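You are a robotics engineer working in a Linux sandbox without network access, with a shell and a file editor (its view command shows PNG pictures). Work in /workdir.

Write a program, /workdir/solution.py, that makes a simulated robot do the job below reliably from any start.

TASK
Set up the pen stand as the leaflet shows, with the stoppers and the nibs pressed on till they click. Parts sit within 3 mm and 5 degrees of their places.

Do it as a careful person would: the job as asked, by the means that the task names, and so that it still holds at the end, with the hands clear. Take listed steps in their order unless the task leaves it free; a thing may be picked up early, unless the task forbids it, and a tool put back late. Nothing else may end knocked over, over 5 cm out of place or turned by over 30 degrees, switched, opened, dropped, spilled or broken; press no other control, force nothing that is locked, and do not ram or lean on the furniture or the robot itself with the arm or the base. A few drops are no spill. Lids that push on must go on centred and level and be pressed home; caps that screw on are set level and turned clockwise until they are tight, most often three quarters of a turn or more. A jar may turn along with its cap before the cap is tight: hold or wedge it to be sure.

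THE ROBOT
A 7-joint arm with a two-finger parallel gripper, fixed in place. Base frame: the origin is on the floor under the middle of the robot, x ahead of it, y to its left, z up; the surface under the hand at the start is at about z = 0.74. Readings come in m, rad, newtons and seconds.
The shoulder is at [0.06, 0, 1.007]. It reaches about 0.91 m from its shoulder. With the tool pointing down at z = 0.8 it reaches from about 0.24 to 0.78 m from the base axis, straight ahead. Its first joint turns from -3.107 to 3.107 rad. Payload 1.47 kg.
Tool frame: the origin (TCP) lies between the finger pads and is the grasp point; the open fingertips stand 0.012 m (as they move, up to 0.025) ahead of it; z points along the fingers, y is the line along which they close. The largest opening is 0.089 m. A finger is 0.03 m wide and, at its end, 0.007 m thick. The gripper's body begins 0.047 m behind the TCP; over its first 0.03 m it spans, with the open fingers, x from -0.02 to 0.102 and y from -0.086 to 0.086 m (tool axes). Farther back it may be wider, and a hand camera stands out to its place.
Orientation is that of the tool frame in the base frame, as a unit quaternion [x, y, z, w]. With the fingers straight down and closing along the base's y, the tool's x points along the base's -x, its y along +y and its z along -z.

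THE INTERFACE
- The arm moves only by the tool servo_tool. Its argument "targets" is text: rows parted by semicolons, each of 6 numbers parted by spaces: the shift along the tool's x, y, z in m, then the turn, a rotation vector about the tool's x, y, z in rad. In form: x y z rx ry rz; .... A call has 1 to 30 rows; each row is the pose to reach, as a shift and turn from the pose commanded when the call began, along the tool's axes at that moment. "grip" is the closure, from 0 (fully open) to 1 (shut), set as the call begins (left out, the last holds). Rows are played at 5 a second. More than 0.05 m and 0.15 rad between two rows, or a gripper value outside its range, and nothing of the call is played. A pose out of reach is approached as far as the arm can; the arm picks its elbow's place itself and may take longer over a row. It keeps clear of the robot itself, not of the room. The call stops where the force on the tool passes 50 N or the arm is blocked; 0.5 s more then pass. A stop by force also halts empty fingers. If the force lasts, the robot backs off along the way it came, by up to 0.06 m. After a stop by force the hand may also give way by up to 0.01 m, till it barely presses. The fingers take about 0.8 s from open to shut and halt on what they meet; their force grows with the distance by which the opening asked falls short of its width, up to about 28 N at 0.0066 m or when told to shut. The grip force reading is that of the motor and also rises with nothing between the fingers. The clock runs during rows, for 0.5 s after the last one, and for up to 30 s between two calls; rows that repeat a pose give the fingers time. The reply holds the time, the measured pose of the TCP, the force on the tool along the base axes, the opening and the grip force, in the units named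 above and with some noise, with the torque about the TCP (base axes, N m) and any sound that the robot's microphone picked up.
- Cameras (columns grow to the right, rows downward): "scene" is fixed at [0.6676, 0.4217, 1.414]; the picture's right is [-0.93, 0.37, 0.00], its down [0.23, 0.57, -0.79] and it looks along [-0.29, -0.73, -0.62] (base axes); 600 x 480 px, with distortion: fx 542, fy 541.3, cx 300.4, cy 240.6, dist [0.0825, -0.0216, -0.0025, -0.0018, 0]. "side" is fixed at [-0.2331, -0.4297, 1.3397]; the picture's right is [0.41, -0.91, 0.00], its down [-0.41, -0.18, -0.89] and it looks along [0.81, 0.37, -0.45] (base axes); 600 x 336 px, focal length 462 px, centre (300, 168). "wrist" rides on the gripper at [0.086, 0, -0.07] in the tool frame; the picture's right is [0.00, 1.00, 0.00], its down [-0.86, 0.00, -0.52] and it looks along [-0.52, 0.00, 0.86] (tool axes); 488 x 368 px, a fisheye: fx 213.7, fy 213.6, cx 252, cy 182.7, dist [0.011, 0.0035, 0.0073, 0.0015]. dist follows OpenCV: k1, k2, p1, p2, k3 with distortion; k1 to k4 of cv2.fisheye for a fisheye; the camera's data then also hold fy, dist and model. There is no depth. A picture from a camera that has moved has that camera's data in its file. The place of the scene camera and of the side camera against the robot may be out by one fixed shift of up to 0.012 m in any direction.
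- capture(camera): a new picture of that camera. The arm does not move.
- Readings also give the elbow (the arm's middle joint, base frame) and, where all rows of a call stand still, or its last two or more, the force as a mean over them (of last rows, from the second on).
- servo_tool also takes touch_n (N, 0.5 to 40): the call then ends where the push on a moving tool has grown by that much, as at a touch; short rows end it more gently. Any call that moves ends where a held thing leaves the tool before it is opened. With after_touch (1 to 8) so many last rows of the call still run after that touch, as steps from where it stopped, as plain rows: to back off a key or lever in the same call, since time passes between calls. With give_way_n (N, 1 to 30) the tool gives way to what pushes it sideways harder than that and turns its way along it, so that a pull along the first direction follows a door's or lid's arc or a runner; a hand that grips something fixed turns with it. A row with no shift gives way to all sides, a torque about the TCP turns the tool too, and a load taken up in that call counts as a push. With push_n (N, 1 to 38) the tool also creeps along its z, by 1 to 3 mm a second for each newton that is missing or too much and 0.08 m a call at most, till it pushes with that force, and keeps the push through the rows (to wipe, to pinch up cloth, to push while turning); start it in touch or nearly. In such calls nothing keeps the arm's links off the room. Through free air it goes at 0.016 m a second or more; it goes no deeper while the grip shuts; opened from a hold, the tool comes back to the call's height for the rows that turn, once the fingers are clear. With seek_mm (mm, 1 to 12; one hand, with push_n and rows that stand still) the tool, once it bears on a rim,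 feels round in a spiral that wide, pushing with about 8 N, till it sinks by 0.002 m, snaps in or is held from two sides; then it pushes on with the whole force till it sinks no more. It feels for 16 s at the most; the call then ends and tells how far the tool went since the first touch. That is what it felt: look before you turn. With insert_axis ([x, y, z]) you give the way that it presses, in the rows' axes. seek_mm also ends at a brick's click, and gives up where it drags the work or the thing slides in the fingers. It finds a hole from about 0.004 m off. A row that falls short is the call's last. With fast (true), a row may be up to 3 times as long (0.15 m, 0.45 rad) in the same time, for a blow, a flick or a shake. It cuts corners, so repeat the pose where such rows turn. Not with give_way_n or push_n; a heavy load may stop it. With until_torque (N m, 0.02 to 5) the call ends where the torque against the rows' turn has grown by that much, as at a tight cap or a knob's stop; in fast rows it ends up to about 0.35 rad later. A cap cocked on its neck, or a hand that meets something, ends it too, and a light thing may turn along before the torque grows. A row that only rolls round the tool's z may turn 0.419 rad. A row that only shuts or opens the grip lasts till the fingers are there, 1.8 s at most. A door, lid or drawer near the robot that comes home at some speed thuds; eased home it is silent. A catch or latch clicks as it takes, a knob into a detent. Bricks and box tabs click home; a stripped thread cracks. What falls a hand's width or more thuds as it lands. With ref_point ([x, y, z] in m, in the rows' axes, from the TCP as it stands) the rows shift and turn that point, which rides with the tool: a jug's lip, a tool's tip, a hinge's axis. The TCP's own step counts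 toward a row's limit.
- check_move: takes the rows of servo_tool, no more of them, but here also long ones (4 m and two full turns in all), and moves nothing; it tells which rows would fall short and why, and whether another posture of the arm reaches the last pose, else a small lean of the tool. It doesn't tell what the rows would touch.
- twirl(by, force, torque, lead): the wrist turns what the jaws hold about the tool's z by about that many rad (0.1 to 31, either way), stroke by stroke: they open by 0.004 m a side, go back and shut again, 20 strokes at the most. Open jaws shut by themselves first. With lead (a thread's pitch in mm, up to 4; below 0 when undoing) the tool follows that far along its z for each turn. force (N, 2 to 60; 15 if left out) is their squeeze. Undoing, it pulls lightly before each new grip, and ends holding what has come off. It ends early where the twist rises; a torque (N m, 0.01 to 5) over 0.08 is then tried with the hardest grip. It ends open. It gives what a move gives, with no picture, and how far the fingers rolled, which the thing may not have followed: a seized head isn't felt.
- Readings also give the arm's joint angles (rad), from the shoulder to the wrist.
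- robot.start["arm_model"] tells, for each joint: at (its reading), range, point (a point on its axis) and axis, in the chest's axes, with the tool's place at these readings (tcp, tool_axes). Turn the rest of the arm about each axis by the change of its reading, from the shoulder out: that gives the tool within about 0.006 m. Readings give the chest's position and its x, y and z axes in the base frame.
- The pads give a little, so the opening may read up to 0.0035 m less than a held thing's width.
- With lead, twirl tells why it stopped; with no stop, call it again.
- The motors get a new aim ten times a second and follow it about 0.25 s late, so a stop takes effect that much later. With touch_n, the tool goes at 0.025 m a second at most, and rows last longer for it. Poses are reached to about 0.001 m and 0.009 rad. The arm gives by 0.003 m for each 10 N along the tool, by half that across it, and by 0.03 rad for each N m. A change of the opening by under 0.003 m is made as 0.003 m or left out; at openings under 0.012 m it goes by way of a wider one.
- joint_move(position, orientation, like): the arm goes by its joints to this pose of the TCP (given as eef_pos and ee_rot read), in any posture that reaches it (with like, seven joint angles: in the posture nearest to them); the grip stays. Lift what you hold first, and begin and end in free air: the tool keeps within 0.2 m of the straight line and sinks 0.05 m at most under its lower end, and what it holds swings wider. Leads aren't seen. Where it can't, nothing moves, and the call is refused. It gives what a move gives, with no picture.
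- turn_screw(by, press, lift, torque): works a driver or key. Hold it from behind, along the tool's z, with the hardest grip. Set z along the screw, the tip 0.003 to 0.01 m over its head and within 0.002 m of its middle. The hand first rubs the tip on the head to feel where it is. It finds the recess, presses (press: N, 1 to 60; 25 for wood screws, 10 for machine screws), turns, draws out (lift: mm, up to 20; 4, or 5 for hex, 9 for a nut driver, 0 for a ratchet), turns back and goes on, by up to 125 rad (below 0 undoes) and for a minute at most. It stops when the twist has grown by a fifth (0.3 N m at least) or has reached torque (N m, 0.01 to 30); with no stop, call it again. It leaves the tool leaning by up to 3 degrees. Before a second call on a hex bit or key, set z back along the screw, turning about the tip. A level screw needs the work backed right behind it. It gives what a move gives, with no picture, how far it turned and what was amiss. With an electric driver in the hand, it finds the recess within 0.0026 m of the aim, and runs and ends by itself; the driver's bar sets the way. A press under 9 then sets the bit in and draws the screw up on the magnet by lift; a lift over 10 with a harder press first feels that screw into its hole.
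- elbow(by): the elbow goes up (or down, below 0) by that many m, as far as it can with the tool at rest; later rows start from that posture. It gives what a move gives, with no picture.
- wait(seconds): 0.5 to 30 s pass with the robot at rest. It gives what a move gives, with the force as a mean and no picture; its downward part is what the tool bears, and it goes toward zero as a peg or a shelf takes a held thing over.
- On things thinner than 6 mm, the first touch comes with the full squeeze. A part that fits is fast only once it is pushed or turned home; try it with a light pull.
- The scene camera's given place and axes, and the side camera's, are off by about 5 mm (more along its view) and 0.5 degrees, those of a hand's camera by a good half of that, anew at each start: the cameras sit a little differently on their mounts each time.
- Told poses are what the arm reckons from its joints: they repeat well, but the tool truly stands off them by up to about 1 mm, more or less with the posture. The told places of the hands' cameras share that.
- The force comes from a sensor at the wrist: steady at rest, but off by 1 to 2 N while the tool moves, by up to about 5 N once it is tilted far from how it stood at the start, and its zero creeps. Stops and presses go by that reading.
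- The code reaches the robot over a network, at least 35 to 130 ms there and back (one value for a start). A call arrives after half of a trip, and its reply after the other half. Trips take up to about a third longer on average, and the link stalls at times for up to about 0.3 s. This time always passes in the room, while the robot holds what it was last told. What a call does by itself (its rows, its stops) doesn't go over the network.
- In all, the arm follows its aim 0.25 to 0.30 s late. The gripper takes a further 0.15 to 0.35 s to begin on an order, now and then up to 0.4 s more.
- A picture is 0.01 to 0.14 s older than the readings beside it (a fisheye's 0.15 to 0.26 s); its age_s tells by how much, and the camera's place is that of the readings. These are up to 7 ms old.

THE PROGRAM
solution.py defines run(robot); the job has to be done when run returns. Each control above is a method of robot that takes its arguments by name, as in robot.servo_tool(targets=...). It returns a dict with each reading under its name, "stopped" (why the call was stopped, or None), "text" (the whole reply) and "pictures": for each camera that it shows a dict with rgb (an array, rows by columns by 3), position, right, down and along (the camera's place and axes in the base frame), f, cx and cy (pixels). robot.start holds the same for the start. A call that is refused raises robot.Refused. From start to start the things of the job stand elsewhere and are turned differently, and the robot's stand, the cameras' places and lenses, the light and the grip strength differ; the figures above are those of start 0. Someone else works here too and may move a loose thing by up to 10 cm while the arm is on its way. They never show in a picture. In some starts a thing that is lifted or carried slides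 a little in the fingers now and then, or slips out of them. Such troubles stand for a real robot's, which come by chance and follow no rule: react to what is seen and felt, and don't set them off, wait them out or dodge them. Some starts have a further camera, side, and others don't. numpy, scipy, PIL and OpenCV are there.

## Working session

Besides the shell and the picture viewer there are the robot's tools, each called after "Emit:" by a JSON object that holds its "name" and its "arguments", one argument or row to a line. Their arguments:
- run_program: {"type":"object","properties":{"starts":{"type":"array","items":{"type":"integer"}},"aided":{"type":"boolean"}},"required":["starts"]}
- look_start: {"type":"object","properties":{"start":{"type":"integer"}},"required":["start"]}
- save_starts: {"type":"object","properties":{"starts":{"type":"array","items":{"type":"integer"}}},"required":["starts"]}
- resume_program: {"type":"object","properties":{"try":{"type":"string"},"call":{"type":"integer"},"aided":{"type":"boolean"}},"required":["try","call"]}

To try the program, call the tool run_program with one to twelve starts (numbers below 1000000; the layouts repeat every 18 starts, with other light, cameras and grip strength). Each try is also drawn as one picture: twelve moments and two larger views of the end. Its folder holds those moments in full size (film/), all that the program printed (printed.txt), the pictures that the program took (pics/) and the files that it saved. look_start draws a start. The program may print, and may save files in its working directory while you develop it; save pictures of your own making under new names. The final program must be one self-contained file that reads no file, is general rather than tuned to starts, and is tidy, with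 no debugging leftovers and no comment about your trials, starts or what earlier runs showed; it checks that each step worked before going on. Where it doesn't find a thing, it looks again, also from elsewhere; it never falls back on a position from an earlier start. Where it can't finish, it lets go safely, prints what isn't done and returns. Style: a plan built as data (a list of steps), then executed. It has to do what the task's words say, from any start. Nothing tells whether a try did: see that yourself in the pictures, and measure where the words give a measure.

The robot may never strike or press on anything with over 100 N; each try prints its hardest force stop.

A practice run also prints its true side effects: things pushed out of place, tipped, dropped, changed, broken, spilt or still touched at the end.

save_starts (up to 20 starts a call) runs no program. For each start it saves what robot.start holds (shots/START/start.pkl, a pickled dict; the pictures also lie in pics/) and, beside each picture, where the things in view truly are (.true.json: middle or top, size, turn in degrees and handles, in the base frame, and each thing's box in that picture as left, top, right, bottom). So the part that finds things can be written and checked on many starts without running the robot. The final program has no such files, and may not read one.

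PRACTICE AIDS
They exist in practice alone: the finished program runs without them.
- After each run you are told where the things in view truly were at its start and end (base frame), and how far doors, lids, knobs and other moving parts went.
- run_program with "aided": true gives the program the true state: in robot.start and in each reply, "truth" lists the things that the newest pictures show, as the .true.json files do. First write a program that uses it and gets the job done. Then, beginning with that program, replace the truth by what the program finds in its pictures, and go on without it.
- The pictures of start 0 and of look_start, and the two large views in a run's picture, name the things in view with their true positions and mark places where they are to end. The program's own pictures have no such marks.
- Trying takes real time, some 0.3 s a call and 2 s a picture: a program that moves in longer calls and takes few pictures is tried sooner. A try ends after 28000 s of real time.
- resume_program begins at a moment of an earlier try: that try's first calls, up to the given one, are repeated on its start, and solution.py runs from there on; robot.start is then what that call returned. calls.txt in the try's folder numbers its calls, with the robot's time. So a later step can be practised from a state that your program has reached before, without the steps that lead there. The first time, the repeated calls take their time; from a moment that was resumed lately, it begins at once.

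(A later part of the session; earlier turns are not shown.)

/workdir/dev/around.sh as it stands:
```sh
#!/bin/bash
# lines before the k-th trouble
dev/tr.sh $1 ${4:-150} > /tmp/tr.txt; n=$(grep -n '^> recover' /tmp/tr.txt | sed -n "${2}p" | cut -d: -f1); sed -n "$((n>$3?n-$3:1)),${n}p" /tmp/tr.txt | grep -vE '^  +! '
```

```bash
cd /workdir; cat src/30_arm.py src/40_plan.py
```

```text
# ------------------------------------------------------------------- the arm

SHOULDER = np.array([0.06, 0, 1.007])
UPPER_ARM, FOREARM, FOREARM_DROOP = 0.2977, 0.3512, 12.75 * DEG
WRIST_BACK, WRIST_ASIDE = 0.2468, 0.076
ROLL_LIMIT = 2.85
CAMERA = Pose((0.086, 0, -0.0695), np.stack([Y, turn(-31.1 * DEG * Y) @ -X, turn(-31.1 * DEG * Y) @ Z], 1))


def posture(p, z):
    """The arm with its elbow up, for TCP places p and tool directions z (any number).

    Returns the elbow, the wrist centre, the direction from that towards the
    tool's axis, and how far inside its reach the arm is (below 0: outside).
    A straight wrist counts as out of reach, as the arm flips over there.
    """
    flange = p - WRIST_BACK * z
    wrist = flange - WRIST_ASIDE * unit((flange - SHOULDER) * (1, 1, 0))
    for _ in range(5):
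        line = wrist - SHOULDER
        span, out = norm(line), unit(line * (1, 1, 0))
        lift = np.arcsin(line[..., 2] / span) + np.arccos(
            np.clip((span ** 2 + UPPER_ARM ** 2 - FOREARM ** 2) / (2 * span * UPPER_ARM), -1, 1))
        elbow = SHOULDER + UPPER_ARM * (np.cos(lift)[..., None] * out + np.sin(lift)[..., None] * Z)
        slope = np.arcsin(unit(wrist - elbow)[..., 2]) - FOREARM_DROOP
        forearm = np.cos(slope)[..., None] * out + np.sin(slope)[..., None] * Z
        outward = np.cross(z, np.cross(Z, out))
        bend = dot(forearm, outward)
        aside = unit(square_to(forearm, z) + outward * np.maximum(0.1 - bend, 0)[..., None])
        wrist = flange - WRIST_ASIDE * aside
    line = wrist - SHOULDER
    kink = np.hypot(np.maximum(bend, 0), dot(z, np.cross(Z, out))) + 1.5 * np.minimum(bend, 0)
    slack = np.min([UPPER_ARM + FOREARM - 0.009 - norm(line), norm(line[..., :2]) - 0.15,
                    0.1 * (2.35 - angle(forearm, z)), 0.1 * (kink - 0.25)], 0)
    return elbow, wrist, aside, slack


def slack_of(poses):
    return posture(np.array([pose.p for pose in poses]), np.array([pose.axis for pose in poses]))[3]


def roll_of(p, R):
    """The last joint's angle for tool poses, and how far inside its reach the arm is."""
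    _, _, aside, slack = posture(p, R[..., 2])
    return np.arctan2(-dot(aside, R[..., 1]), dot(aside, R[..., 0])), slack


def tool_axes(p, z, roll):
    aside = posture(p, z)[2]
    x = np.cos(roll)[..., None] * aside + np.sin(roll)[..., None] * np.cross(z, aside)
    return np.stack([x, np.cross(z, x), z], -1)


def sweep(a, b, step=0.036, swing=0.11):
    """Tool poses from a to b on a straight line; the last joint never passes its stop."""
    rolls = [roll_of(e.p, e.R)[0] for e in (a, b)]
    count = int(max(norm(b.p - a.p) / step, (abs(rolls[1] - rolls[0]) + angle(a.axis, b.axis)) / swing)) + 1
    while True:
        t = np.linspace(0, 1, count + 1)
        p, z = a.p + t[:, None] * (b.p - a.p), unit(a.axis + t[:, None] * (b.axis - a.axis))
        R = tool_axes(p, z, rolls[0] + t * (rolls[1] - rolls[0]))
        if norm(turn_of(R[:-1].transpose(0, 2, 1) @ R[1:])).max() < 1.15 * swing or count > 150:
            return [Pose(*e) for e in zip(p[1:], R[1:])]
        count += 1 + count // 4


def slide(a, b, step):
    """Tool poses from a to a nearby b."""
    by = turn_of(b.R @ a.R.T)
    count = int(max(norm(b.p - a.p) / step, norm(by) / 0.1)) + 1
    return [Pose(a.p + t * (b.p - a.p), turn(t * by) @ a.R) for t in np.linspace(0, 1, count + 1)[1:]]


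class Arm:
    """The robot's controls, in terms of poses."""

    def __init__(self, robot):
        self.robot, self.camera = robot, Camera()
        self.sightings, self.sounds = [], []
        self.read(robot.start)

    def read(self, reply):
        self.tool = Pose(reply['eef_pos'], Rotation.from_quat(reply['ee_rot']).as_matrix())
        self.force, self.gap = np.array(reply['ft_force']), reply['finger_gap']
        self.elbow, self.joints, self.stopped = np.array(reply['elbow']), reply['joint angles'], reply['stopped']
        self.sounds += [line for line in reply['text'].splitlines() if line.startswith('heard')]

    @property
    def touched(self):
        return 'changed by as much' in (self.stopped or '')

    @property
    def lost_load(self):
        return 'left the tool' in (self.stopped or '')

    @property
    def heard_click(self):
        return any(word in sound for sound in self.sounds for word in ('snap', 'click'))

    def follow(self, poses, rest=1, **options):
        """Play the poses; says whether all of them were played."""
        poses = poses + poses[-1:] * rest
        for k in range(0, len(poses), 30):
            rows = [self.tool.inverse() @ pose for pose in poses[k:k + 30]]
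            text = '; '.join(' '.join(f'{v:.5f}' for v in (*row.p, *turn_of(row.R))) for row in rows)
            self.read(self.robot.servo_tool(targets=text, **options))
            left = self.tool.inverse() @ poses[k:k + 30][-1]
            if not self.stopped and (norm(left.p) > 9 * MM or norm(turn_of(left.R)) > 4 * DEG):
                self.stopped = 'it fell short of its aim'
            if self.stopped:
                return False
        return True

    def raise_elbow(self):
        """The elbow drifts aside and down as the hand rolls; the paths are planned with it up."""
        if norm(self.elbow - posture(self.tool.p, self.tool.axis)[0]) > 0.04:
            self.read(self.robot.elbow(by=0.2))

    @property
    def twisted(self):
        """The arm is not in the posture that the paths are planned for."""
        roll = roll_of(self.tool.p, self.tool.R)[0]
        return abs(self.joints[4]) > 2.3 or self.joints[5] < -0.3 or abs(self.joints[6] - roll) > 2.2

    def untwist(self):
        """Rise, and go by the joints to the arm's usual posture."""
        self.follow(slide(self.tool, self.tool.shifted(max(1.03 - self.tool.p[2], 0) * Z), 0.02))
        bearing = heading(self.tool.p - SHOULDER)
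        p = SHOULDER + turn(bearing * Z) @ (0.4, 0, 0.09)
        quaternion = Rotation.from_matrix(tool_axes(p, -Z, np.array(0))).as_quat()
        self.read(self.robot.joint_move(position=p.tolist(), orientation=quaternion.tolist(),
                                        like=[float(bearing), -0.19, 0, 1.9, 0, 1.43, 0]))

    def open_to(self, gap):
        self.follow([self.tool], rest=0, grip=float(np.clip(1 - gap / FULL_GAP, 0, 1)))

    def look(self):
        """A picture from the wrist, in the frame in which the TCP is told."""
        picture = self.robot.capture(camera='wrist')['pictures']['wrist']
        axes = Rotation.from_matrix(np.stack([picture[k] for k in ('right', 'down', 'along')], 1)).as_matrix()
        self.sightings.append((self.tool.R, picture['position'] - self.tool(CAMERA.p)))
        rows = np.vstack([np.hstack([R, np.eye(3)]) for R, _ in self.sightings])
        apart = np.linalg.solve(rows.T @ rows + np.diag([0.5, 0.5, 0.5, 0.05, 0.05, 0.05]),
                                rows.T @ np.concatenate([d for _, d in self.sightings]))
        return View(picture, Pose(picture['position'] - apart[3:], axes), self.camera, self.tool, self.gap)


# ------------------------------------------------------- choosing grasps and paths

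# Where a part may be gripped: from and to which height, its width there, how far the fingertips may
# reach past the middle of that stretch, best first (all in mm), whether it is taken by its two ends,
# and the least share of the stretch that the pads must cover.
Grip = namedtuple('Grip', 'low high width depths ends cover', defaults=[False, 0.45])
KNOB = Grip(17.2, 26.4, 14.8, (8.5, 6, 3.5, 11.5))
SHAFT = (Grip(104.3, 120.6, 12.2, (10, 7, 4.5, 3, 2)), Grip(76, 92, 11.2, (4.5, 2.5)), Grip(46, 62, 10, (4, 2.5)),
         Grip(6, 22, 8.8, (3.5, 2)))
WAIST = (Grip(72, 96, 11.2, (7, 4.5, 3.8, 10), cover=0.85),)
GRIPS = {'inkwell': (Grip(17.4, 31, 41.6, (7, 4.5, 2, 10)), Grip(0, 33, 33, (8, 5.5, 3, 11), True)),
         'stopper': (KNOB, Grip(7, 10.2, 29.2, (7, 4.5, 2, 10))),
         'black holder': SHAFT, 'red holder': SHAFT,
         'nib': (Grip(6, 18, 8, (4.5, 2.8, 2, 1.2, 7.5)), Grip(14, 24, 8, (2.8, 1.5)), Grip(0, 38, 38, (3.1,), True))}
# A part that lies goes straight to its place only in a grip in which it does not swing.
STEADY_GRIPS = {'black holder': WAIST, 'red holder': WAIST, 'nib': GRIPS['nib'][:2]}
PRESS_GRIPS = {'stopper': (KNOB,), 'nib': (Grip(21, 31, 7.6, (5.5, 3, 8.5)),)}
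Hold = namedtuple('Hold', 'cost pose width')
Transfer = namedtuple('Transfer', 'cost hold pick place goal')
LIFT = 45 * MM
SPINS = turn(np.arange(0, 360, 5)[:, None] * DEG * Z)


@lru_cache(maxsize=None)
def hand_points(*gaps):
    """Points on the hand at these openings, in the tool frame, and the room that each of them is to keep."""
    groups = [(box.skin(8 * MM), 4 * MM) for box in PALM[:1] + FITTINGS] + [(PALM[1].skin(14 * MM), 6 * MM)]
    for gap in gaps:
        boxes = fingers(gap)
        groups += [(box.skin(5.5 * MM), 0) for box in boxes[:4]] + [(box.skin(9 * MM), 2 * MM) for box in boxes[4:]]
    return np.vstack([points for points, _ in groups]), np.concatenate([np.full(len(p), room) for p, room in groups])


@lru_cache(maxsize=None)
def hand_corners(gap):
    return np.vstack([box.skin(0.02) for box in fingers(gap)[:2]] + [box.skin(1) for box in fingers(gap)[2:] + PALM + FITTINGS])


def distances(points, things, within):
    """How far the points are from the table and the things, as far as that is less than `within`."""
    least = points[..., 2] - TABLE_Z
    for thing in things:
        near = norm(points - thing.middle) < thing.radius + within
        if near.any():
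            least[near] = np.minimum(least[near], thing.distance(points[near]) - 4 * MM * (thing.kind == 'leaflet'))
    return least


def clearance(tools, gaps, things, load=None):
    """For each tool pose, how near the hand, the arm and the points of a load come to the table or a thing."""
    points, room = hand_points(*(round(gap, 3) for gap in gaps))
    if load is not None:
        points, room = np.vstack([points, load]), np.r_[room, np.zeros(len(load))]
    p, R = np.array([tool.p for tool in tools]), np.array([tool.R for tool in tools])
    elbow, wrist, _, _ = posture(p, R[..., 2])
    links = np.stack([p - WRIST_BACK * R[..., 2], wrist, 0.7 * wrist + 0.3 * elbow, 0.4 * wrist + 0.6 * elbow], 1)
    points = np.concatenate([points @ R.transpose(0, 2, 1) + p[:, None], links], 1)
    room = np.r_[room, [0.065] * 4]
    return np.minimum((distances(points, things, room + 0.02) - room).min(1), 0.02)


def opening_at(tool, width, things):
    """How crowded a grip at this pose is, as a cost, and how far the fingers can open round it."""
    for extra, play in ((0, 12 * MM), (2.5, 6 * MM)):
        room = clearance([tool], (width, width + play), things)[0]
        if room > 0.5 * MM:
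            room = min(room, *clearance([tool.shifted(up * LIFT * Z) for up in (0.4, 1)], (width, width + play), things))
        if room > 0.5 * MM:
            return extra + 3 * max(0, 1 - room / (6 * MM)) ** 2, width + play
    return np.inf, width + play


@lru_cache(maxsize=None)
def holds_of(kind, grips):
    """The ways to hold a part; a hold's pose is that of the part in the tool frame."""
    part, holds = Thing(kind, Pose()), []
    for rank, grip in enumerate(grips):
        width = grip.width * MM
        tip, stretch = tip_of(width), np.linspace(grip.low, grip.high, 9)[:, None] * MM * Z
        turns = [turn(pitch * DEG * Y) @ np.diag([1, -1, -1]) for pitch in range(-162, 163, 6)]
        for R in [turn(side * 90 * DEG * X) for side in (-1, 1)] if grip.ends else turns:
            for aside, depth in grid((0, -5, 5, -10, 10, -13, 13), grip.depths):
                pose = Pose(np.array([aside * MM, 0, tip - depth * MM]) - stretch[4] @ R, R.T)
                x, _, z = pose(stretch).T
                covered = np.mean((np.abs(x) < 13.5 * MM) & (z < tip - 1 * MM))
                if covered > grip.cover and part.distance(pose.local(hand_points(width + 2 * MM)[0])).min() > 0.6 * MM:
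                    cost = abs(aside) / 12 + abs(depth - grip.depths[0]) / 8 + 1.5 * max(3.5 - depth, 0) + 3 * (1 - covered)
                    holds.append(Hold(cost + 2 * rank, pose, width))
    return holds


def lean_cost(lean):
    return lean / (25 * DEG) + (lean / (36 * DEG)) ** 3


def ranked(holds, *poses):
    """The holds, best first, each with the least that it can cost with the part at these poses."""
    pitches = np.array([angle(hold.pose.axis, -Z) for hold in holds])
    least = np.array([hold.cost for hold in holds]) + sum(lean_cost(np.abs(pose.tilt - pitches)) for pose in poses)
    return [(least[k], holds[k]) for k in np.argsort(least)]


class Leg:
    """The tool poses that put a hold on a part at a pose, one for each spin about its axis, with their costs."""

    def __init__(self, pose, hold, things):
        self.things, self.width, self.known = things, hold.width, {}
        back = hold.pose.inverse()
        self.p, self.R = pose(SPINS @ back.p), pose.R @ SPINS @ back.R
        self.lean, self.slant = angle(self.R[..., 2], -Z), np.abs(self.R[:, 2, 1])
        self.corners = hand_corners(hold.width + 6 * MM) @ self.R.transpose(0, 2, 1) + self.p[:, None]
        self.fit = np.flatnonzero((self.corners[..., 2].min(1) > TABLE_Z) & (self.slant < 0.6) & (self.lean < 93 * DEG))

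    @cached_property
    def costs(self):
        costs = np.full(len(SPINS), np.inf)
        k = self.fit[distances(self.corners[self.fit], self.things, 0.01).min(1) > 0.5 * MM]
        if len(k):
            strains = strain(self.p[k] + np.outer((0, LIFT), Z)[:, None], self.R[k]).sum(0)
            costs[k] = strains + lean_cost(self.lean[k]) + 10 * self.slant[k]
        return costs

    def tool(self, k):
        return Pose(self.p[k], self.R[k])

    def crowding(self, k):
        if k not in self.known:
            self.known[k] = opening_at(self.tool(k), self.width, self.things)[0]
        return self.known[k]


def strain(p, R):
    """A cost that grows towards the limits of the arm, and is infinite beyond them."""
    roll, slack = roll_of(p, R)
    cost = 0.03 * np.abs(roll) + np.clip((np.abs(roll) - 2.5) / 0.35, 0, 1) ** 2 + np.clip(1 - slack / 0.03, 0, 1) ** 2
    return np.where((slack > 0) & (np.abs(roll) < ROLL_LIMIT), cost, np.inf)


def cheapest(legs, extra=0.0, limit=np.inf):
    """The spin that suits all these legs best: its cost and its index."""
    costs, best, covered = sum(leg.costs for leg in legs) + extra, (limit, None), set()
    for k in np.argsort(costs):
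        if costs[k] + 0.1 >= best[0]:
            break
        if k not in covered:
            cost = costs[k] + sum(leg.crowding(k) for leg in legs)
            best = (cost, k) if cost < best[0] else best
            covered.update(range(k - 2, k + 3) if np.isfinite(cost) else ())
    return best


def plan_transfer(part, grips, goals, things, keep_facing=False):
    """The best way to take a part to one of the goals (cost, pose), or None."""
    best, impatience = Transfer(np.inf, *[None] * 4), 0
    for least, hold in ranked(holds_of(part.kind, grips), part.pose, goals[0][1]) if goals else ():
        impatience += 0.04 * bool(best.hold)
        if least + goals[0][0] + impatience >= best.cost:
            break
        pick, first = Leg(part.pose, hold, things), Leg(goals[0][1], hold, things)
        if not (len(pick.fit) and len(first.fit)) or len(goals) == 1 and np.isinf(first.costs).all():
            continue
        pick_cost, i = cheapest([pick], hold.cost, best.cost)
        for goal_cost, goal in goals if i is not None else ():
            place = first if goal is goals[0][1] else Leg(goal, hold, things)
            cost, j = cheapest([place], pick_cost + goal_cost + 5 * keep_facing, best.cost)
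            if j is not None:
                best = Transfer(cost, hold, pick.tool(i), place.tool(j), goal)
            cost, j = cheapest([pick, place], hold.cost + goal_cost, best.cost) if keep_facing else (0, None)
            if j is not None:
                best = Transfer(cost, hold, pick.tool(j), place.tool(j), goal)
    return best if best.hold else None


def plan_press(part, things):
    """A hold for pressing a part that sits in its place, and the tool's pose for it. A nib is taken by its blade's edges."""
    best = Transfer(np.inf, *[None] * 4)
    for least, hold in ranked(holds_of(part.kind, PRESS_GRIPS[part.kind]), part.pose):
        if least >= best.cost:
            break
        leg = Leg(part.pose, hold, things)
        askew = 1 - np.abs(leg.R[..., 1] @ part.pose.R[:, 0])
        cost, k = cheapest([leg], hold.cost + 12 * askew * (part.kind == 'nib'), best.cost)
        if k is not None:
            best = Transfer(cost, hold, leg.tool(k), leg.tool(k), part.pose)
    return best if best.hold else None


def free_places(scene, part, tilt, count=4):
    """Goals (cost, pose) for putting a part down at a tilt, with room round it and within easy reach."""
    things = scene.without(part)
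    points = grid(np.arange(0.3, 0.7, 0.015), scene.get('board').pose.p[1] + np.arange(-0.3, 0.3, 0.015), [TABLE_Z])
    floors = floor_at(points[:, None] + np.vstack([0 * Z, ring_of(10)]) * (part.radius + 5 * MM), things)
    points[:, 2] = floors[:, 0]
    room = np.min([t.distance(points + 20 * MM * Z) for t in things if t.kind != 'board'], 0) - part.radius
    costs = (3 * np.clip(1 - room / 0.06, 0, 1) ** 2 + 8 * np.abs(norm(points[:, :2]) - 0.5) + 2 * norm(points - part.middle)
             + 0.5 * (points[:, 2] == TABLE_Z))
    costs[(np.ptp(floors, axis=1) > 1 * MM) | (points[:, 2] > TABLE_Z + 15 * MM) | (room < 8 * MM)
          | (within(scene.table, points) < part.radius + 0.04)] = np.inf
    goals = []
    for _ in range(count):
        k = costs.argmin()
        if np.isfinite(costs[k]):
            for swing in (0, -0.8, 0.8, -1.6, 1.6) if tilt else (0,):
                pose = resting(part.kind, points[k], tilt * DEG, heading(points[k]) + swing, points[k, 2]).pose
                goals.append((costs[k] + 0.3 * abs(swing), pose))
        costs[norm(points - points[k]) < 0.05] = np.inf
    return goals


def route(a, b, gap, things, load=None):
    """Tool poses from a to b that the arm reaches and that keep clear of the things.

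    The way is as low and as straight as that allows, and a load is carried at half the pace.
    """
    pace = 0.036 if load is None else 0.018
    need = min(0.012, *(clearance([a, b], [gap], things, load) - 1 * MM))
    slack = min(0, *slack_of([a, b])) - 4 * MM
    detours = grid((0, 0.012, 0.025, 0.05, 0.08, 0.12, 0.17, 0.23, -0.06, -0.12), (0, 0.07), (0, 1))
    for rise, inward, upright in sorted(detours, key=lambda detour: np.abs(detour) @ (1, 1.2, 0.03)):
        stops = [a]
        for end in (a, b):
            p = np.r_[end.p[:2] - inward * unit(end.p[:2]), max(end.p[2], max(a.p[2], b.p[2]) + rise)]
            stops.append(Pose(p, tool_axes(p, -Z if upright else end.axis, roll_of(end.p, end.R)[0])))
        legs = [(c, d) for c, d in zip(stops, stops[1:] + [b]) if norm(d.p - c.p) + norm(turn_of(c.R.T @ d.R)) > 1e-3]
        fine = [b] + [pose for leg in legs for pose in sweep(*leg, step=0.012, swing=0.07)]
        if slack_of(fine).min() > slack and clearance(fine, [gap], things, load).min() >= need:
            return [pose for leg in legs for pose in (*sweep(*leg, step=pace), leg[1])] or [b]
    raise Trouble('there is no clear way for the hand')
```

```bash
cd /workdir; cat src/50_job.py
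```

```text
# ------------------------------------------------------------------- the job

# How each part goes in: the depth from first touch to home and the miss that it forgives (mm),
# the push that counts as a touch, and the most that it is pressed with till it clicks (N).
Fitting = namedtuple('Fitting', 'depth catch touch press')
FITS = {'inkwell': Fitting(14, 1.6, 5, 0), 'stopper': Fitting(7, 1, 5, 33), 'black holder': Fitting(34, 2.2, 4, 0),
        'red holder': Fitting(34, 2.2, 4, 0), 'nib': Fitting(8.4, 1.1, 2, 22)}
AWKWARD = 14
LOOKOUTS = [(0.45, 0.1, 1.07), (0.45, -0.15, 1.07), (0.42, 0.33, 1.07), (0.58, 0.1, 1.07)]
ROUNDS = [[(0, -0.06, -2.4), (0, 0.06, -0.8), (0, -0.06, 0.8), (0, 0.06, 2.4)],
          [(-0.1, -0.17, 0), (0.08, -0.15, 1.6), (0.08, 0.15, -1.6), (-0.1, 0.17, 2.7)]]
MOST_TOUCHES = 26


def likeliest_offset(misses, catch):
    """How far off its reckoned place a hole most likely is, given the offsets at which it has been missed."""
    offsets = grid(*[np.linspace(-4.5, 4.5, 37) * catch] * 2, [0])
    odds = (1 + dot(offsets, offsets) / (1.7 * catch) ** 2) ** -2
    for miss in misses:
        odds *= 1 - 0.9 * np.exp(-(norm((offsets - miss)[:, :2]) / catch) ** 4)
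    return offsets[gaussian_filter(odds.reshape(37, 37), 2).argmax()]


class Worker:
    """Carries out the steps of a plan."""

    def __init__(self, robot, plan):
        self.arm, self.plan = Arm(robot), plan
        self.scene, self.fresh = None, False
        self.part, self.hold, self.lay = None, None, False
        self.pressed, self.refuted = set(), []

    # Moving

    def obstacles(self):
        return self.scene.things if self.scene else []

    def load(self):
        return self.hold.pose(self.part.solids[0].skin(5 * MM)) if self.part else None

    def check_grip(self):
        if self.part and (self.arm.lost_load or abs(self.arm.gap - self.hold.width) > max(4 * MM, 0.25 * self.hold.width)):
            kind, self.part, self.fresh = self.part.kind, None, False
            raise Trouble(f'the {kind} is no longer between the fingers')

    def follow(self, poses, **options):
        """Move; a touch that was asked for ends the move and gives True, any other stop is trouble."""
        arrived = self.arm.follow(poses, **options)
        self.check_grip()
        if not arrived and not ('touch_n' in options and self.arm.touched):
            raise Trouble(f'the arm stopped: {self.arm.stopped}')
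        return not arrived

    def move(self, pose, step=0.012, **options):
        return self.follow(slide(self.arm.tool, pose, step), **options)

    def settle(self, pose):
        for _ in range(3):
            self.move(pose)
            if norm((self.arm.tool.p - pose.p)[:2]) < 0.45 * MM:
                break

    def travel(self, pose):
        if self.arm.twisted:
            self.arm.untwist()
        self.follow(route(self.arm.tool, pose, self.arm.gap, self.obstacles(), self.load()))
        self.arm.raise_elbow()

    def rise(self, by=LIFT):
        """Straight up, as far as the arm reaches."""
        poses = slide(self.arm.tool, self.arm.tool.shifted(by * Z), 0.01)
        self.follow([pose for pose, slack in zip(poses, slack_of(poses)) if slack > -6 * MM] or poses[:1])

    # Looking

    def look_from(self, place, roll):
        for rise, inward in grid((0, 0.03, 0.07, 0.12), (0, 0.05, 0.1)):
            p = np.array(place) + rise * Z - inward * unit([*place[:2], 0])
            pose = Pose(p, tool_axes(p, -Z, np.array(roll)))
            if slack_of([pose])[0] > 0 and clearance([pose], [self.arm.gap], self.obstacles(), self.load())[0] > 0.018:
                self.travel(pose)
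                return [self.arm.look()]
        return []

    def look_for_board(self, views):
        for place in LOOKOUTS:
            views += self.look_from(place, -2.7)
            self.arm.camera.balance(views)
            board = find_board(views)
            if board:
                self.arm.open_to(FULL_GAP)
                return board
        raise Trouble('the board is not in sight')

    def survey(self, attempt):
        """Look at the table from several sides, and from more while anything is missing; no two attempts look alike."""
        views = []
        board = self.scene.get('board') if self.part else self.look_for_board(views)
        middle = board.pose.p + turn(2.4 * attempt * Z) @ (min(0.012 * attempt, 0.04) * X)
        for stations in ROUNDS:
            for x, y, roll in stations:
                views += self.look_from((middle[0] + x, middle[1] + y, 0.965), roll)
            try:
                self.scene = Scene(self.plan, views, self.part and self.part.kind, self.refuted)
                self.fresh = True
                if self.scene.complete:
                    break
            except Trouble:
                if stations is ROUNDS[-1]:
                    raise

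    def check_surroundings(self, view):
        """Anything loose that is plainly not where it was calls for a new survey."""
        for thing in self.scene.loose('inkwell', 'stopper', 'red holder') + [self.scene.get('base')]:
            suits, contrast, _, pixels = colour_check(thing, [view], self.scene.things + [self.part] * bool(self.part))
            if pixels > 250 and suits < 0.5 and contrast < 0.1 and self.scene.trust(thing) == 1:
                self.refuted.append(thing.middle)
                raise Trouble(f'the {thing.kind} is not where it was')

    def inspect_hold(self):
        """See how the part sits between the fingers now, unless it is too small for that; returns the picture."""
        view, tool = self.arm.look(), self.arm.tool
        self.part.pose = tool @ self.hold.pose
        pads = tool.shifted(tool.axis * (tip_of(self.arm.gap) - 7 * MM))
        swings = self.lay and self.part.kind == 'inkwell'
        if self.part.kind != 'nib' and follow_slide(self.part, view, self.scene.things, pads, swings):
            self.hold = self.hold._replace(pose=tool.inverse() @ self.part.pose)
        self.part.pose = tool @ self.hold.pose
        return view

    def inspect_carrier(self, step, views):
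        """Fit the base, and then, from its place on the base, the thing that the held part goes on."""
        base, carrier = self.scene.placed['base'], self.scene.placed[step.on]
        others, before = self.scene.things + [self.part], base.pose
        sure = refit(base, views, others, ([3 * MM, 3 * MM, 1e-5, 1e-4, 1e-4, 0.01], np.eye(3)), (), SHORT_REACHES)
        if sure < 0.45:
            base.pose = before
        if carrier is not base:
            carrier.pose = self.scene.seat(next(s for s in self.plan if s.name == step.on))
            sure = confirm(carrier, views, others, seated=True)
        if sure < SURE:
            raise Trouble(f'the {step.on} is not where it was')

    # Handling

    def take(self, part, transfer, lift=True):
        """Grip a part. Gives False, with nothing done, if the close look shows that it needs another grip."""
        hold = transfer.hold
        self.arm.open_to(opening_at(transfer.pick, hold.width, self.scene.without(part))[1])
        self.travel(transfer.pick.shifted(LIFT * Z))
        view = self.arm.look()
        before, middle, seated = part.pose, part.middle, part in self.scene.placed.values()
        if confirm(part, [view], self.scene.things, seated) < SURE:
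            part.pose = before
            self.refuted.append(part.middle)
            raise Trouble(f'the {part.kind} is not where it was')
        self.check_surroundings(view)
        if angle(before.axis, part.pose.axis) > 25 * DEG:
            return False
        swing = between(before.axis, part.pose.axis) * (not part.standing)
        picks = [Pose(part.middle, turn(share * swing)) @ transfer.pick.shifted(-middle) for share in (1, 0.6, 0.3, 0)]
        pick = picks[np.argmax(np.minimum(slack_of(picks), 0))]
        self.settle(pick.shifted(25 * MM * Z))
        if self.move(pick, step=0.005, touch_n=4) and self.arm.tool.p[2] > pick.p[2] + 2.5 * MM:
            raise Trouble(f'the fingers met something over the {part.kind}')
        self.arm.open_to(0)
        pose = self.arm.tool.inverse() @ part.pose
        middle = pose(hold.pose.local((tip_of(hold.width) - 7 * MM) * Z)[2] * Z)
        squared = hold.pose.axis if abs(hold.pose.axis[1]) > 0.5 else pose.axis * (1, 0, 1)
        level = Pose(middle * (1, 0, 1), turn(between(pose.axis, squared))) @ Pose(-middle)
        self.part, self.hold, self.lay = part, hold._replace(pose=level @ pose), not part.standing
        self.arm.sounds.clear()
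        self.check_grip()
        if lift:
            self.scene.things.remove(part)
            self.rise()
            self.inspect_hold()
        return True

    def aim(self, goal, near):
        """The tool pose, about as `near`, that puts the held part at the goal; the part's spin is left free."""
        axis = (near @ self.hold.pose).axis
        R = turn(between(axis, goal.axis)) @ near.R
        return Pose(goal.p - R @ self.hold.pose.p, R)

    def release(self):
        """Open, withdraw, and return the part that was held."""
        part, self.part = self.part, None
        part.pose = self.arm.tool @ self.hold.pose
        self.arm.open_to(opening_at(self.arm.tool, self.hold.width, self.scene.without(part))[1])
        self.rise()
        return part

    def set_down(self, goal, near):
        self.travel(self.aim(goal, near).shifted(LIFT * Z))
        self.check_surroundings(self.inspect_hold())
        place = self.aim(goal, near)
        self.move(place.shifted(22 * MM * Z))
        self.lower(place, 3)
        part = self.release()
        part.pose = Pose([*part.pose.p[:2], goal.p[2]], turn(between(part.pose.axis, goal.axis)) @ part.pose.R)
        sure = confirm(part, [self.arm.look()], self.scene.things)
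        self.scene.things.append(part)
        if sure < SURE:
            raise Trouble(f'the {part.kind} did not stay as it was put down')

    def put_away(self):
        """Put the held part down on a free place, as nearly upright as the hold allows."""
        for tilt in resting_tilts(self.part.kind, 180):
            for _, goal in free_places(self.scene, self.part, tilt):
                leg = Leg(goal, self.hold, self.scene.things)
                _, k = cheapest([leg])
                if k is not None:
                    return self.set_down(goal, leg.tool(k))
        raise Trouble(f'there is no place to put the {self.part.kind} down')

    def lower(self, home, touch):
        """Go down towards a pose till something is touched; returns how far above it that is."""
        self.move(home.shifted(-6 * MM * Z), step=0.003, touch_n=touch)
        return self.arm.tool.p[2] - home.p[2]

    def line_up(self, step, near):
        """Bring the held part over its place, looking on the way down; returns the tool's pose for its home."""
        fitting = FITS[step.kind]
        self.travel(self.aim(self.scene.seat(step), near).shifted(max(LIFT, (fitting.depth + 22) * MM) * Z))
        view = self.inspect_hold()
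        self.inspect_carrier(step, [view])
        self.check_surroundings(view)
        self.move(self.aim(self.scene.seat(step), near).shifted((fitting.depth + 12) * MM * Z), 0.005, touch_n=fitting.touch)
        self.inspect_carrier(step, [view, self.inspect_hold()])
        return self.aim(self.scene.seat(step), near)

    def insert(self, step, home):
        """Lower the held part into its place, feeling round for it where it lands on the rim.

        The part may hang lower in the fingers than is known, so the highest touch is taken as the rim.
        """
        fitting = FITS[step.kind]
        rim, hover, touches, offset = fitting.depth * MM, self.arm.tool.p[2] - home.p[2], [], 0 * Z
        for _ in range(MOST_TOUCHES):
            self.settle(home.shifted(offset + hover * Z))
            self.lower(home.shifted(offset), fitting.touch)
            touches.append(self.arm.tool(self.hold.pose.p) - home(self.hold.pose.p))
            if touches[-1][2] < rim - 3 * MM:
                break
            rim = max(rim, touches[-1][2])
            hover = rim + min(fitting.depth + 2, 10) * MM
            self.move(Pose([*self.arm.tool.p[:2], home.p[2] + hover], home.R))
            hits = [touch * (1, 1, 0) for touch in touches if touch[2] < rim - 3 * MM]
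            offset = hits[len(touches) % len(hits)] if hits else likeliest_offset(touches, fitting.catch * MM)
        else:
            raise Trouble(f'the {step.kind} does not go into its place')
        for _ in range(2):
            if self.arm.tool.p[2] - home.p[2] > 3 * MM and not fitting.press:
                self.lower(Pose([*self.arm.tool.p[:2], home.p[2]], home.R), fitting.touch + 2)

    def press(self, step):
        """Press the held part straight down, a little harder each time, till it clicks, and ease off.

        Says whether it clicked or bore the whole push.
        """
        start, idle = self.arm.tool, self.arm.force[2]

        def nudge(down):
            self.move(Pose([*start.p[:2], self.arm.tool.p[2] - down], start.R))
            return self.arm.force[2] - idle

        push = nudge(3 * MM)
        for _ in range(22):
            if self.arm.heard_click or push > FITS[step.kind].press or start.p[2] - self.arm.tool.p[2] > 7 * MM:
                break
            push = nudge(2 * MM)
        home = self.arm.heard_click or push > FITS[step.kind].press
        for _ in range(6):
            if push > 3:
                push = nudge(-min(0.4 * push, 5) * MM)
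        return home

    # Steps

    def done(self, step):
        return step.name in self.scene.placed and (step.name in self.pressed or not FITS[step.kind].press)

    def choose(self, step):
        """A loose part for the step and what to do with it: into its place if it can go there, else nearer to upright.

        Whatever lies in the way at that place comes first, then what lies close to it.
        """
        seat, awkward = self.scene.seat(step), []
        parts = self.scene.blockers(step)[:1] or self.scene.loose(step.kind)
        parts.sort(key=lambda part: norm(part.middle - seat.p) + round(part.pose.tilt) * (norm(part.middle - seat.p) > 0.05))
        for part in parts:
            things = self.scene.without(part)
            upright = part.pose.tilt < 35 * DEG
            grips = (GRIPS if upright else STEADY_GRIPS).get(part.kind)
            if grips and part.kind == step.kind:
                transfer = plan_transfer(part, grips, [(0, seat)], things, keep_facing=upright and part.kind == 'nib')
                if transfer:
                    return part, transfer, True
            for tilt in resting_tilts(part.kind, part.pose.tilt / DEG + 15):
                transfer = plan_transfer(part, GRIPS[part.kind], free_places(self.scene, part, tilt), things)
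                if transfer and transfer.cost < AWKWARD:
                    return part, transfer, False
                awkward += [(part, transfer, False)] if transfer else []
        if awkward:
            return awkward[0]
        raise Trouble(f'no {step.kind} can be reached' if parts else f'no {step.kind} is in sight')

    def seat_held(self, step, near):
        self.pressed.discard(step.name)
        self.insert(step, self.line_up(step, near))
        if FITS[step.kind].press and self.arm.tool.tilt > 140 * DEG:
            self.press(step)
        if self.arm.heard_click:
            self.pressed.add(step.name)
        elif FITS[step.kind].press:
            if norm(((self.arm.tool @ self.hold.pose).p - self.scene.seat(step).p)[:2]) > 4.5 * MM:
                raise Trouble(f'the {step.kind} has come down beside its place')
        self.check_seated(step, self.release())

    def check_seated(self, step, part):
        seat = self.scene.seat(step)
        part.pose = Pose(seat.p, turn(between(part.pose.axis, seat.axis)) @ part.pose.R)
        self.scene.placed.pop(step.name, None)
        self.scene.things = self.scene.without(part)
        if confirm(part, [self.arm.look()], self.scene.things, seated=True) < SURE or not self.scene.is_home(part, step):
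            raise Trouble(f'the {step.name} is not seen in its place')
        self.scene.place(part, step)

    def advance(self, step):
        """Do the next thing that the step needs."""
        if self.part:
            leg = Leg(self.scene.seat(step), self.hold, self.scene.things)
            facing = np.where(np.arange(len(SPINS)) == 0, 0, 5 * (step.kind == 'nib'))
            _, k = cheapest([leg], facing)
            if k is None or self.part.kind != step.kind or step.name in self.scene.placed or self.scene.blockers(step):
                return self.put_away()
            return self.seat_held(step, leg.tool(k))
        if step.name in self.scene.placed:
            part = self.scene.placed[step.name]
            transfer = plan_press(part, self.scene.without(part))
            if not transfer:
                raise Trouble(f'the {step.name} cannot be reached')
            self.take(part, transfer, lift=False)
            if self.press(step):
                self.pressed.add(step.name)
            return self.check_seated(step, self.release())
        part, transfer, to_seat = self.choose(step)
        if self.take(part, transfer) and not to_seat:
            self.set_down(transfer.goal, transfer.place)

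    def recover(self):
        """After trouble: open an empty hand a little and lift the hand clear."""
        self.fresh = False
        try:
            if not self.part and self.arm.gap < 20 * MM:
                self.arm.open_to(20 * MM)
            self.rise()
        except Trouble as trouble:
            print(f'While backing off: {trouble}')

    def work(self):
        """Go through the plan in its order, and look it over at the end; returns the steps that are not done."""
        tries, troubles, looked_over = Counter(), Counter(), False
        while troubles[None] < MOST_TROUBLES:
            step = None
            try:
                if not self.fresh:
                    self.survey(troubles.total())
                    looked_over = True
                step = next((s for s in self.plan if s.on in self.scene.placed and not self.done(s)
                             and tries[s] < MOST_TRIES and troubles[s] < MOST_TROUBLES), None)
                if step:
                    tries[step] += 1
                    looked_over = False
                    self.advance(step)
                elif self.part:
                    self.put_away()
                elif looked_over:
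                    break
                else:
                    self.fresh = False
            except (Trouble, self.arm.robot.Refused) as trouble:
                print(f'Looking again: {trouble}')
                troubles[step] += 1
                self.recover()
        return [step for step in self.plan if not (self.scene and self.done(step))]

    def finish(self):
        """Leave nothing in the hand and the hand clear of the work."""
        try:
            if self.part:
                self.put_away()
            self.look_from(LOOKOUTS[0], -2.7)
        except (Trouble, self.arm.robot.Refused) as trouble:
            print(f'While withdrawing: {trouble}')


def resting_tilts(kind, most):
    """The tilts, up to `most`, at which a part can be put down."""
    return [tilt for tilt in REST_TILTS[kind] if tilt < min(most, 150)]


# A step puts a part of a kind on the base or on an earlier step's part, at a place (mm) in that one's frame.
Step = namedtuple('Step', 'name kind on at')
MOST_TRIES, MOST_TROUBLES = 14, 5
PLAN = [
    Step('left inkwell', 'inkwell', 'base', (*WELLS[0], WELL_FLOOR)),
    Step('right inkwell', 'inkwell', 'base', (*WELLS[1], WELL_FLOOR)),
    Step('left stopper', 'stopper', 'left inkwell', (0, 0, 26)),
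    Step('right stopper', 'stopper', 'right inkwell', (0, 0, 26)),
    Step('black holder', 'black holder', 'base', (*SOCKETS[0], SLATE_TOP)),
    Step('red holder', 'red holder', 'base', (*SOCKETS[1], SLATE_TOP)),
    Step('left nib', 'nib', 'black holder', (0, 0, 120.6)),
    Step('right nib', 'nib', 'red holder', (0, 0, 120.6)),
]


def run(robot):
    worker = Worker(robot, PLAN)
    undone = worker.work()
    worker.finish()
    print('Not done: ' + ', '.join(step.name for step in undone) if undone else 'The pen stand is set up.')
```

```bash
cd /workdir; cat dev/logwrap.py; cat dev/tr.sh; for r in 205 206 212 214 215; do echo == $r; grep -n -iE "Looking again|While" runs/028_start$r/printed.txt | head; done
```

```text
# ---- development logging (not part of the final program)
import pickle as _pk, time as _time, traceback as _tb
_LOG = []
_TR = open('trace.txt', 'w')
_ST = dict(n=0, depth=0, truth=None, tag='', t0=_time.time())
_KINDS = {'slate stand base': 'base', 'brown desk board': 'board', 'nib block': 'block', 'china inkwell': 'inkwell',
          'brass stopper': 'stopper', 'black pen holder': 'black holder', 'red pen holder': 'red holder', 'gilt nib': 'nib'}
def _log(*a): print(' ' * _ST['depth'] + ' '.join(map(str, a)), file=_TR, flush=True)
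def _v(p, k=1000, d=1): return '(' + ' '.join('%.*f' % (d, x * k) for x in p) + ')'
def _th(t):
    s = '%s@%s t%.1f h%.0f' % (t.kind, _v(t.middle), t.pose.tilt / DEG, heading(t.pose.R[:, 0] if t.standing else t.pose.axis) / DEG)
    tr = [u for u in _ST['truth'] or [] if _KINDS.get(u['name']) == t.kind]
    if tr and t.kind not in ('base', 'board'):
        u = min(tr, key=lambda u: norm(u['centre'] - t.middle))
        s += ' [err%s t%s y%.0f]' % (_v(t.middle - u['centre']), u['tilt'], u['yaw'])
    return s
class _Robot:
    def __init__(s, r): s._r, s.start, s.Refused = r, r.start, r.Refused
    def __getattr__(s, name):
        def call(**kw):
            _ST['n'] += 1
            o = getattr(s._r, name)(**kw)
            if name == 'capture':
                _ST['truth'] = o.get('truth')
                d = {k: v for k, v in o['pictures'][kw['camera']].items() if k != 'rgb'}
                a = _ST['arm']
                d.update(p=a.tool.p, R=a.tool.R, gap=a.gap, truth=o.get('truth'), cam=kw['camera'], tag=_ST['tag'], n=_ST['n'])
                _LOG.append(d); _log('#%d capture' % _ST['n'])
            elif 'eef_pos' in o:
                R = Rotation.from_quat(o['ee_rot']).as_matrix()
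                snd = [l for l in o['text'].splitlines() if l.startswith('heard')]
                _log('#%d t%.0f r%s %s %s lean%.0f j%s F%s gap%.1f gf%.0f %s %s' % (
                    _ST['n'], o['time'], kw['targets'].count(';') + 1 if 'targets' in kw else name, ' '.join('%s=%.3g' % e for e in kw.items() if isinstance(e[1], (int, float))),
                    _v(o['eef_pos']), angle(R[:, 2], -Z) / DEG, _v(np.array(o['joint angles'])[[2, 4, 5, 6]], 1, 1), _v(o['ft_force'], 1), o['finger_gap'] * 1000, o['gripper_force'],
                    (o['stopped'] or '')[:70], snd or ''))
            else:
                _log('#%d %s %s' % (_ST['n'], name, o['text'][:300]))
            return o
        return call
def _show(x):
    if isinstance(x, Thing): return _th(x)
    if isinstance(x, Pose): return _v(x.p) + 't%.0f' % (x.tilt / DEG)
    if isinstance(x, Step): return x.name
    if isinstance(x, Transfer): return 'T(cost %.1f pick %s place %s goal %s w%.1f)' % (x.cost, _show(x.pick), _show(x.place), _show(x.goal), x.hold.width * 1000)
    if isinstance(x, (float, np.floating)): return '%.3f' % x
    if isinstance(x, (bool, np.bool_, str, int)): return str(x)
    if isinstance(x, tuple): return ' '.join(_show(e) for e in x)
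    return ''
def _trace(name):
    f = getattr(Worker, name)
    def g(self, *a, **kw):
        _log('>', name, _show(a), 'cpu%.0f' % (_time.time() - _ST['t0'])); _ST['depth'] += 1; old = _ST['tag']; _ST['tag'] = name
        try:
            r = f(self, *a, **kw)
            if _show(r): _log('=', _show(r))
            if name == 'survey':
                _log('mount', _v(self.arm.camera.mount.p), _v(turn_of(self.arm.camera.mount.R), 1 / DEG, 2), 'placed', list(self.scene.placed), 'complete', self.scene.complete)
                for t in self.scene.things: _log(_th(t))
            if name in ('inspect_hold', 'take') and self.part: _log('hold', _v(self.hold.pose.p), _v(self.hold.pose.axis, 1, 3), _th(self.part))
            return r
        except Trouble as e:
            _log('! ', e); raise
        finally:
            _ST['depth'] -= 1; _ST['tag'] = old
    setattr(Worker, name, g)
for _n in vars(Worker).copy():
    if not _n.startswith('_') and _n not in ('obstacles', 'load', 'check_grip', 'follow', 'lower', 'move', 'settle', 'travel', 'rise', 'look_from', 'aim', 'done', 'work', 'look_for_board'):
        _trace(_n)
_confirm, _refit, _check = confirm, refit, colour_check
def refit(thing, views, *a, **kw):
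    before = thing.pose
    r = _refit(thing, views, *a, **kw)
    _ST['edges'] = r
    if len(views) == 1: _log('refit %.2f moved%s' % (r, _v(thing.pose.p - before.p)), _th(thing))
    return r
def colour_check(thing, views, *a):
    r = _check(thing, views, *a)
    if len(views) == 1 and (r[0] < 0.6 or _ST['tag'] != 'check_surroundings') and r[3]: _log('colour', thing.kind, '%.2f %.2f %.2f %d' % r)
    return r
def confirm(part, views, *a, **kw):
    r = _confirm(part, views, *a, **kw)
    _log('confirm %.2f' % r, '' if len(views) == 1 else 'e%.2f ' % _ST['edges'] + _th(part))
    return r
DROPS = []
SEAT_DROPS = []
import os as _os
_follow = Worker.follow
def _drop_follow(self, poses, **o):
    if self.part and _ST['tag'] in ('line_up', 'set_down') and len(poses) > 7 and not o and _ST['drops'] and _ST['drops'][0] in self.part.kind:
        if _ST['rng'].random() < 0.6 or _ST.get('skipped'):
            _ST['drops'].pop(0); _ST['skipped'] = False
            k = int(_ST['rng'].integers(1, len(poses) - 3))
            self.arm.follow(poses[:k], rest=0)
            _log('INJECTED DROP', self.part.kind, _v(self.arm.tool.p))
            self.arm.follow(poses[k:k + 4], rest=0, grip=float(1 - (self.hold.width + 0.012) / FULL_GAP))
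            self.arm.open_to(0)
            self.check_grip()
        _ST['skipped'] = True
    return _follow(self, poses, **o)
Worker.follow = _drop_follow
_insert = Worker.insert
def _drop_insert(self, step, home):
    if _ST['seat'] and _ST['seat'][0] in step.kind:
        _ST['seat'].pop(0); a = _ST['rng'].uniform(0, 6.28)
        self.move(self.arm.tool.shifted(_ST['rng'].uniform(2, 9) * MM * np.array([np.cos(a), np.sin(a), 0]) + _ST['rng'].uniform(0, 0.015) * Z))
        _log('INJECTED DROP', self.part.kind, _v(self.arm.tool.p - home.p))
        self.arm.open_to(self.hold.width + 0.012); self.rise()
    return _insert(self, step, home)
Worker.insert = _drop_insert
if SEAT_DROPS:
    PLAN = PLAN[:4] if 'holder' not in SEAT_DROPS else PLAN; MOST_TROUBLES = 6
_run, _init = run, Arm.__init__
def _arm_init(self, robot):
    _ST['arm'] = self; _init(self, robot)
Arm.__init__ = _arm_init
def run(robot):
    _ST['rng'] = np.random.default_rng(int(robot.start['pictures']['wrist']['rgb'].sum())); _ST['drops'] = list(DROPS); _ST['seat'] = list(SEAT_DROPS); _log(_os.getcwd())
    try:
        _run(_Robot(robot))
    except Exception:
        _log(_tb.format_exc()); raise
    finally:
        a = _ST['arm']
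        _pk.dump(dict(log=_LOG, mount=(a.camera.mount.p, a.camera.mount.R), tint=a.camera.tint), open('shots.pkl', 'wb'))
        _log('end cpu%.0f calls %d' % (_time.time() - _ST['t0'], _ST['n']))
#!/bin/bash
# compact trace
grep -vE '^ *(colour|hold|> (check_surr|inspect_|release|seat_held|advance))|capture' runs/$1/trace.txt | cut -c1-${2:-150}
== 205
1:Looking again: the inkwell did not stay as it was put down
2:Looking again: the inkwell is no longer between the fingers
== 206
1:Looking again: the stopper is no longer between the fingers
== 212
1:Looking again: the inkwell is no longer between the fingers
2:Looking again: the stopper is no longer between the fingers
== 214
1:Looking again: the inkwell did not stay as it was put down
== 215
1:Looking again: the inkwell is not where it was
```

```bash
cd /workdir; dev/around.sh 028_start205 1 14; echo; dev/around.sh 028_start205 2 14
```

```text
  = True
 > set_down (493.0 94.2 756.2)t76 (494.4 82.6 774.8)t154 cpu62
  #27 t63 r30  (436.9 81.0 942.1) lean26 j(-0.3 -0.5 1.2 2.2) F(0.3 -0.6 0.3) gap41.1 gf27  
  #28 t66 r12  (495.1 83.8 821.0) lean27 j(-0.4 -0.5 0.8 2.2) F(0.1 -0.5 0.2) gap41.1 gf27  
   refit 0.93 moved(0.1 -0.0 -0.4) inkwell@(495.8 79.2 805.0) t76.6 h-82 [err(-0.2 1.2 1.0) t76 y6]
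  #30 t68 r3  (494.6 83.0 798.2) lean27 j(-0.4 -0.5 0.8 2.2) F(0.1 -0.6 0.0) gap41.1 gf26  
  #31 t70 r11 touch_n=3 (494.6 83.1 777.4) lean27 j(-0.4 -0.5 0.8 2.2) F(0.0 -0.3 1.2) gap41.1 gf27 stopped in row 9: the force on the tool changed by
   #32 t71 r1 grip=0.397 (494.6 83.1 777.4) lean27 j(-0.4 -0.5 0.8 2.2) F(-0.1 -0.5 0.6) gap53.6 gf0  
   #33 t73 r6  (493.9 82.9 823.0) lean27 j(-0.4 -0.5 0.9 2.2) F(0.1 -0.6 0.6) gap53.3 gf0  
   = inkwell@(495.3 78.4 761.5) t76.0 h-83 [err(-0.7 0.4 -42.5) t76 y6]
  refit 0.24 moved(-0.6 0.3 -0.1) inkwell@(495.0 78.7 759.9) t76.7 h-82 [err(7.0 2.7 -0.1) t77 y6]
  confirm 0.13 
 !  the inkwell did not stay as it was put down
> recover  cpu82

  = inkwell@(495.3 81.8 760.8) t75.5 h-35 [err(-1.7 1.8 0.8) t75 y-122] T(cost 6.1 pick (510.2 71.5 775.6)t141 place (488.2 85.6 777.7)t144 goal (495.
 > take inkwell@(495.3 81.8 760.8) t75.5 h-35 [err(-1.7 1.8 0.8) t75 y-122] T(cost 6.1 pick (510.2 71.5 775.6)t141 place (488.2 85.6 777.7)t144 goal (
  #109 t223 r1 grip=0.397 (494.3 79.2 826.3) lean50 j(-0.7 -1.5 0.7 2.5) F(-1.6 -0.1 0.5) gap54.1 gf0  
  #110 t230 r30  (508.5 72.7 826.6) lean35 j(-0.4 0.5 1.5 0.4) F(-0.9 -0.5 0.6) gap54.1 gf0  
  #111 t232 r6  (510.7 70.9 820.6) lean39 j(-0.4 0.5 1.5 0.3) F(-0.9 -0.1 0.6) gap54.1 gf0  
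  #112 t233 relbow by=0.2 (510.7 71.1 820.6) lean39 j(-0.1 0.4 1.5 0.4) F(-1.0 -0.2 0.8) gap54.1 gf0  
  refit 0.80 moved(1.3 -2.8 1.1) inkwell@(497.1 80.0 762.2) t74.2 h-31 [err(0.1 -0.0 2.2) t75 y-122]
  confirm 0.68 
  #114 t234 r3  (512.6 70.8 802.2) lean38 j(-0.1 0.4 1.5 0.3) F(-0.8 -0.1 0.9) gap54.1 gf0  
  #115 t236 r6 touch_n=4 (512.3 71.2 777.5) lean38 j(-0.1 0.4 1.4 0.3) F(-0.5 -0.3 0.9) gap54.1 gf0  
  #116 t238 r1 grip=1 (512.2 71.1 777.6) lean38 j(-0.1 0.4 1.4 0.3) F(-0.7 -0.2 0.9) gap42.1 gf27  
  #117 t240 r6  (512.8 71.3 822.8) lean38 j(-0.1 0.4 1.5 0.4) F(-0.5 -0.2 0.8) gap30.7 gf0 stopped in row 6: the held thing left the tool; the command
 !  the inkwell is no longer between the fingers
> recover  cpu224
```

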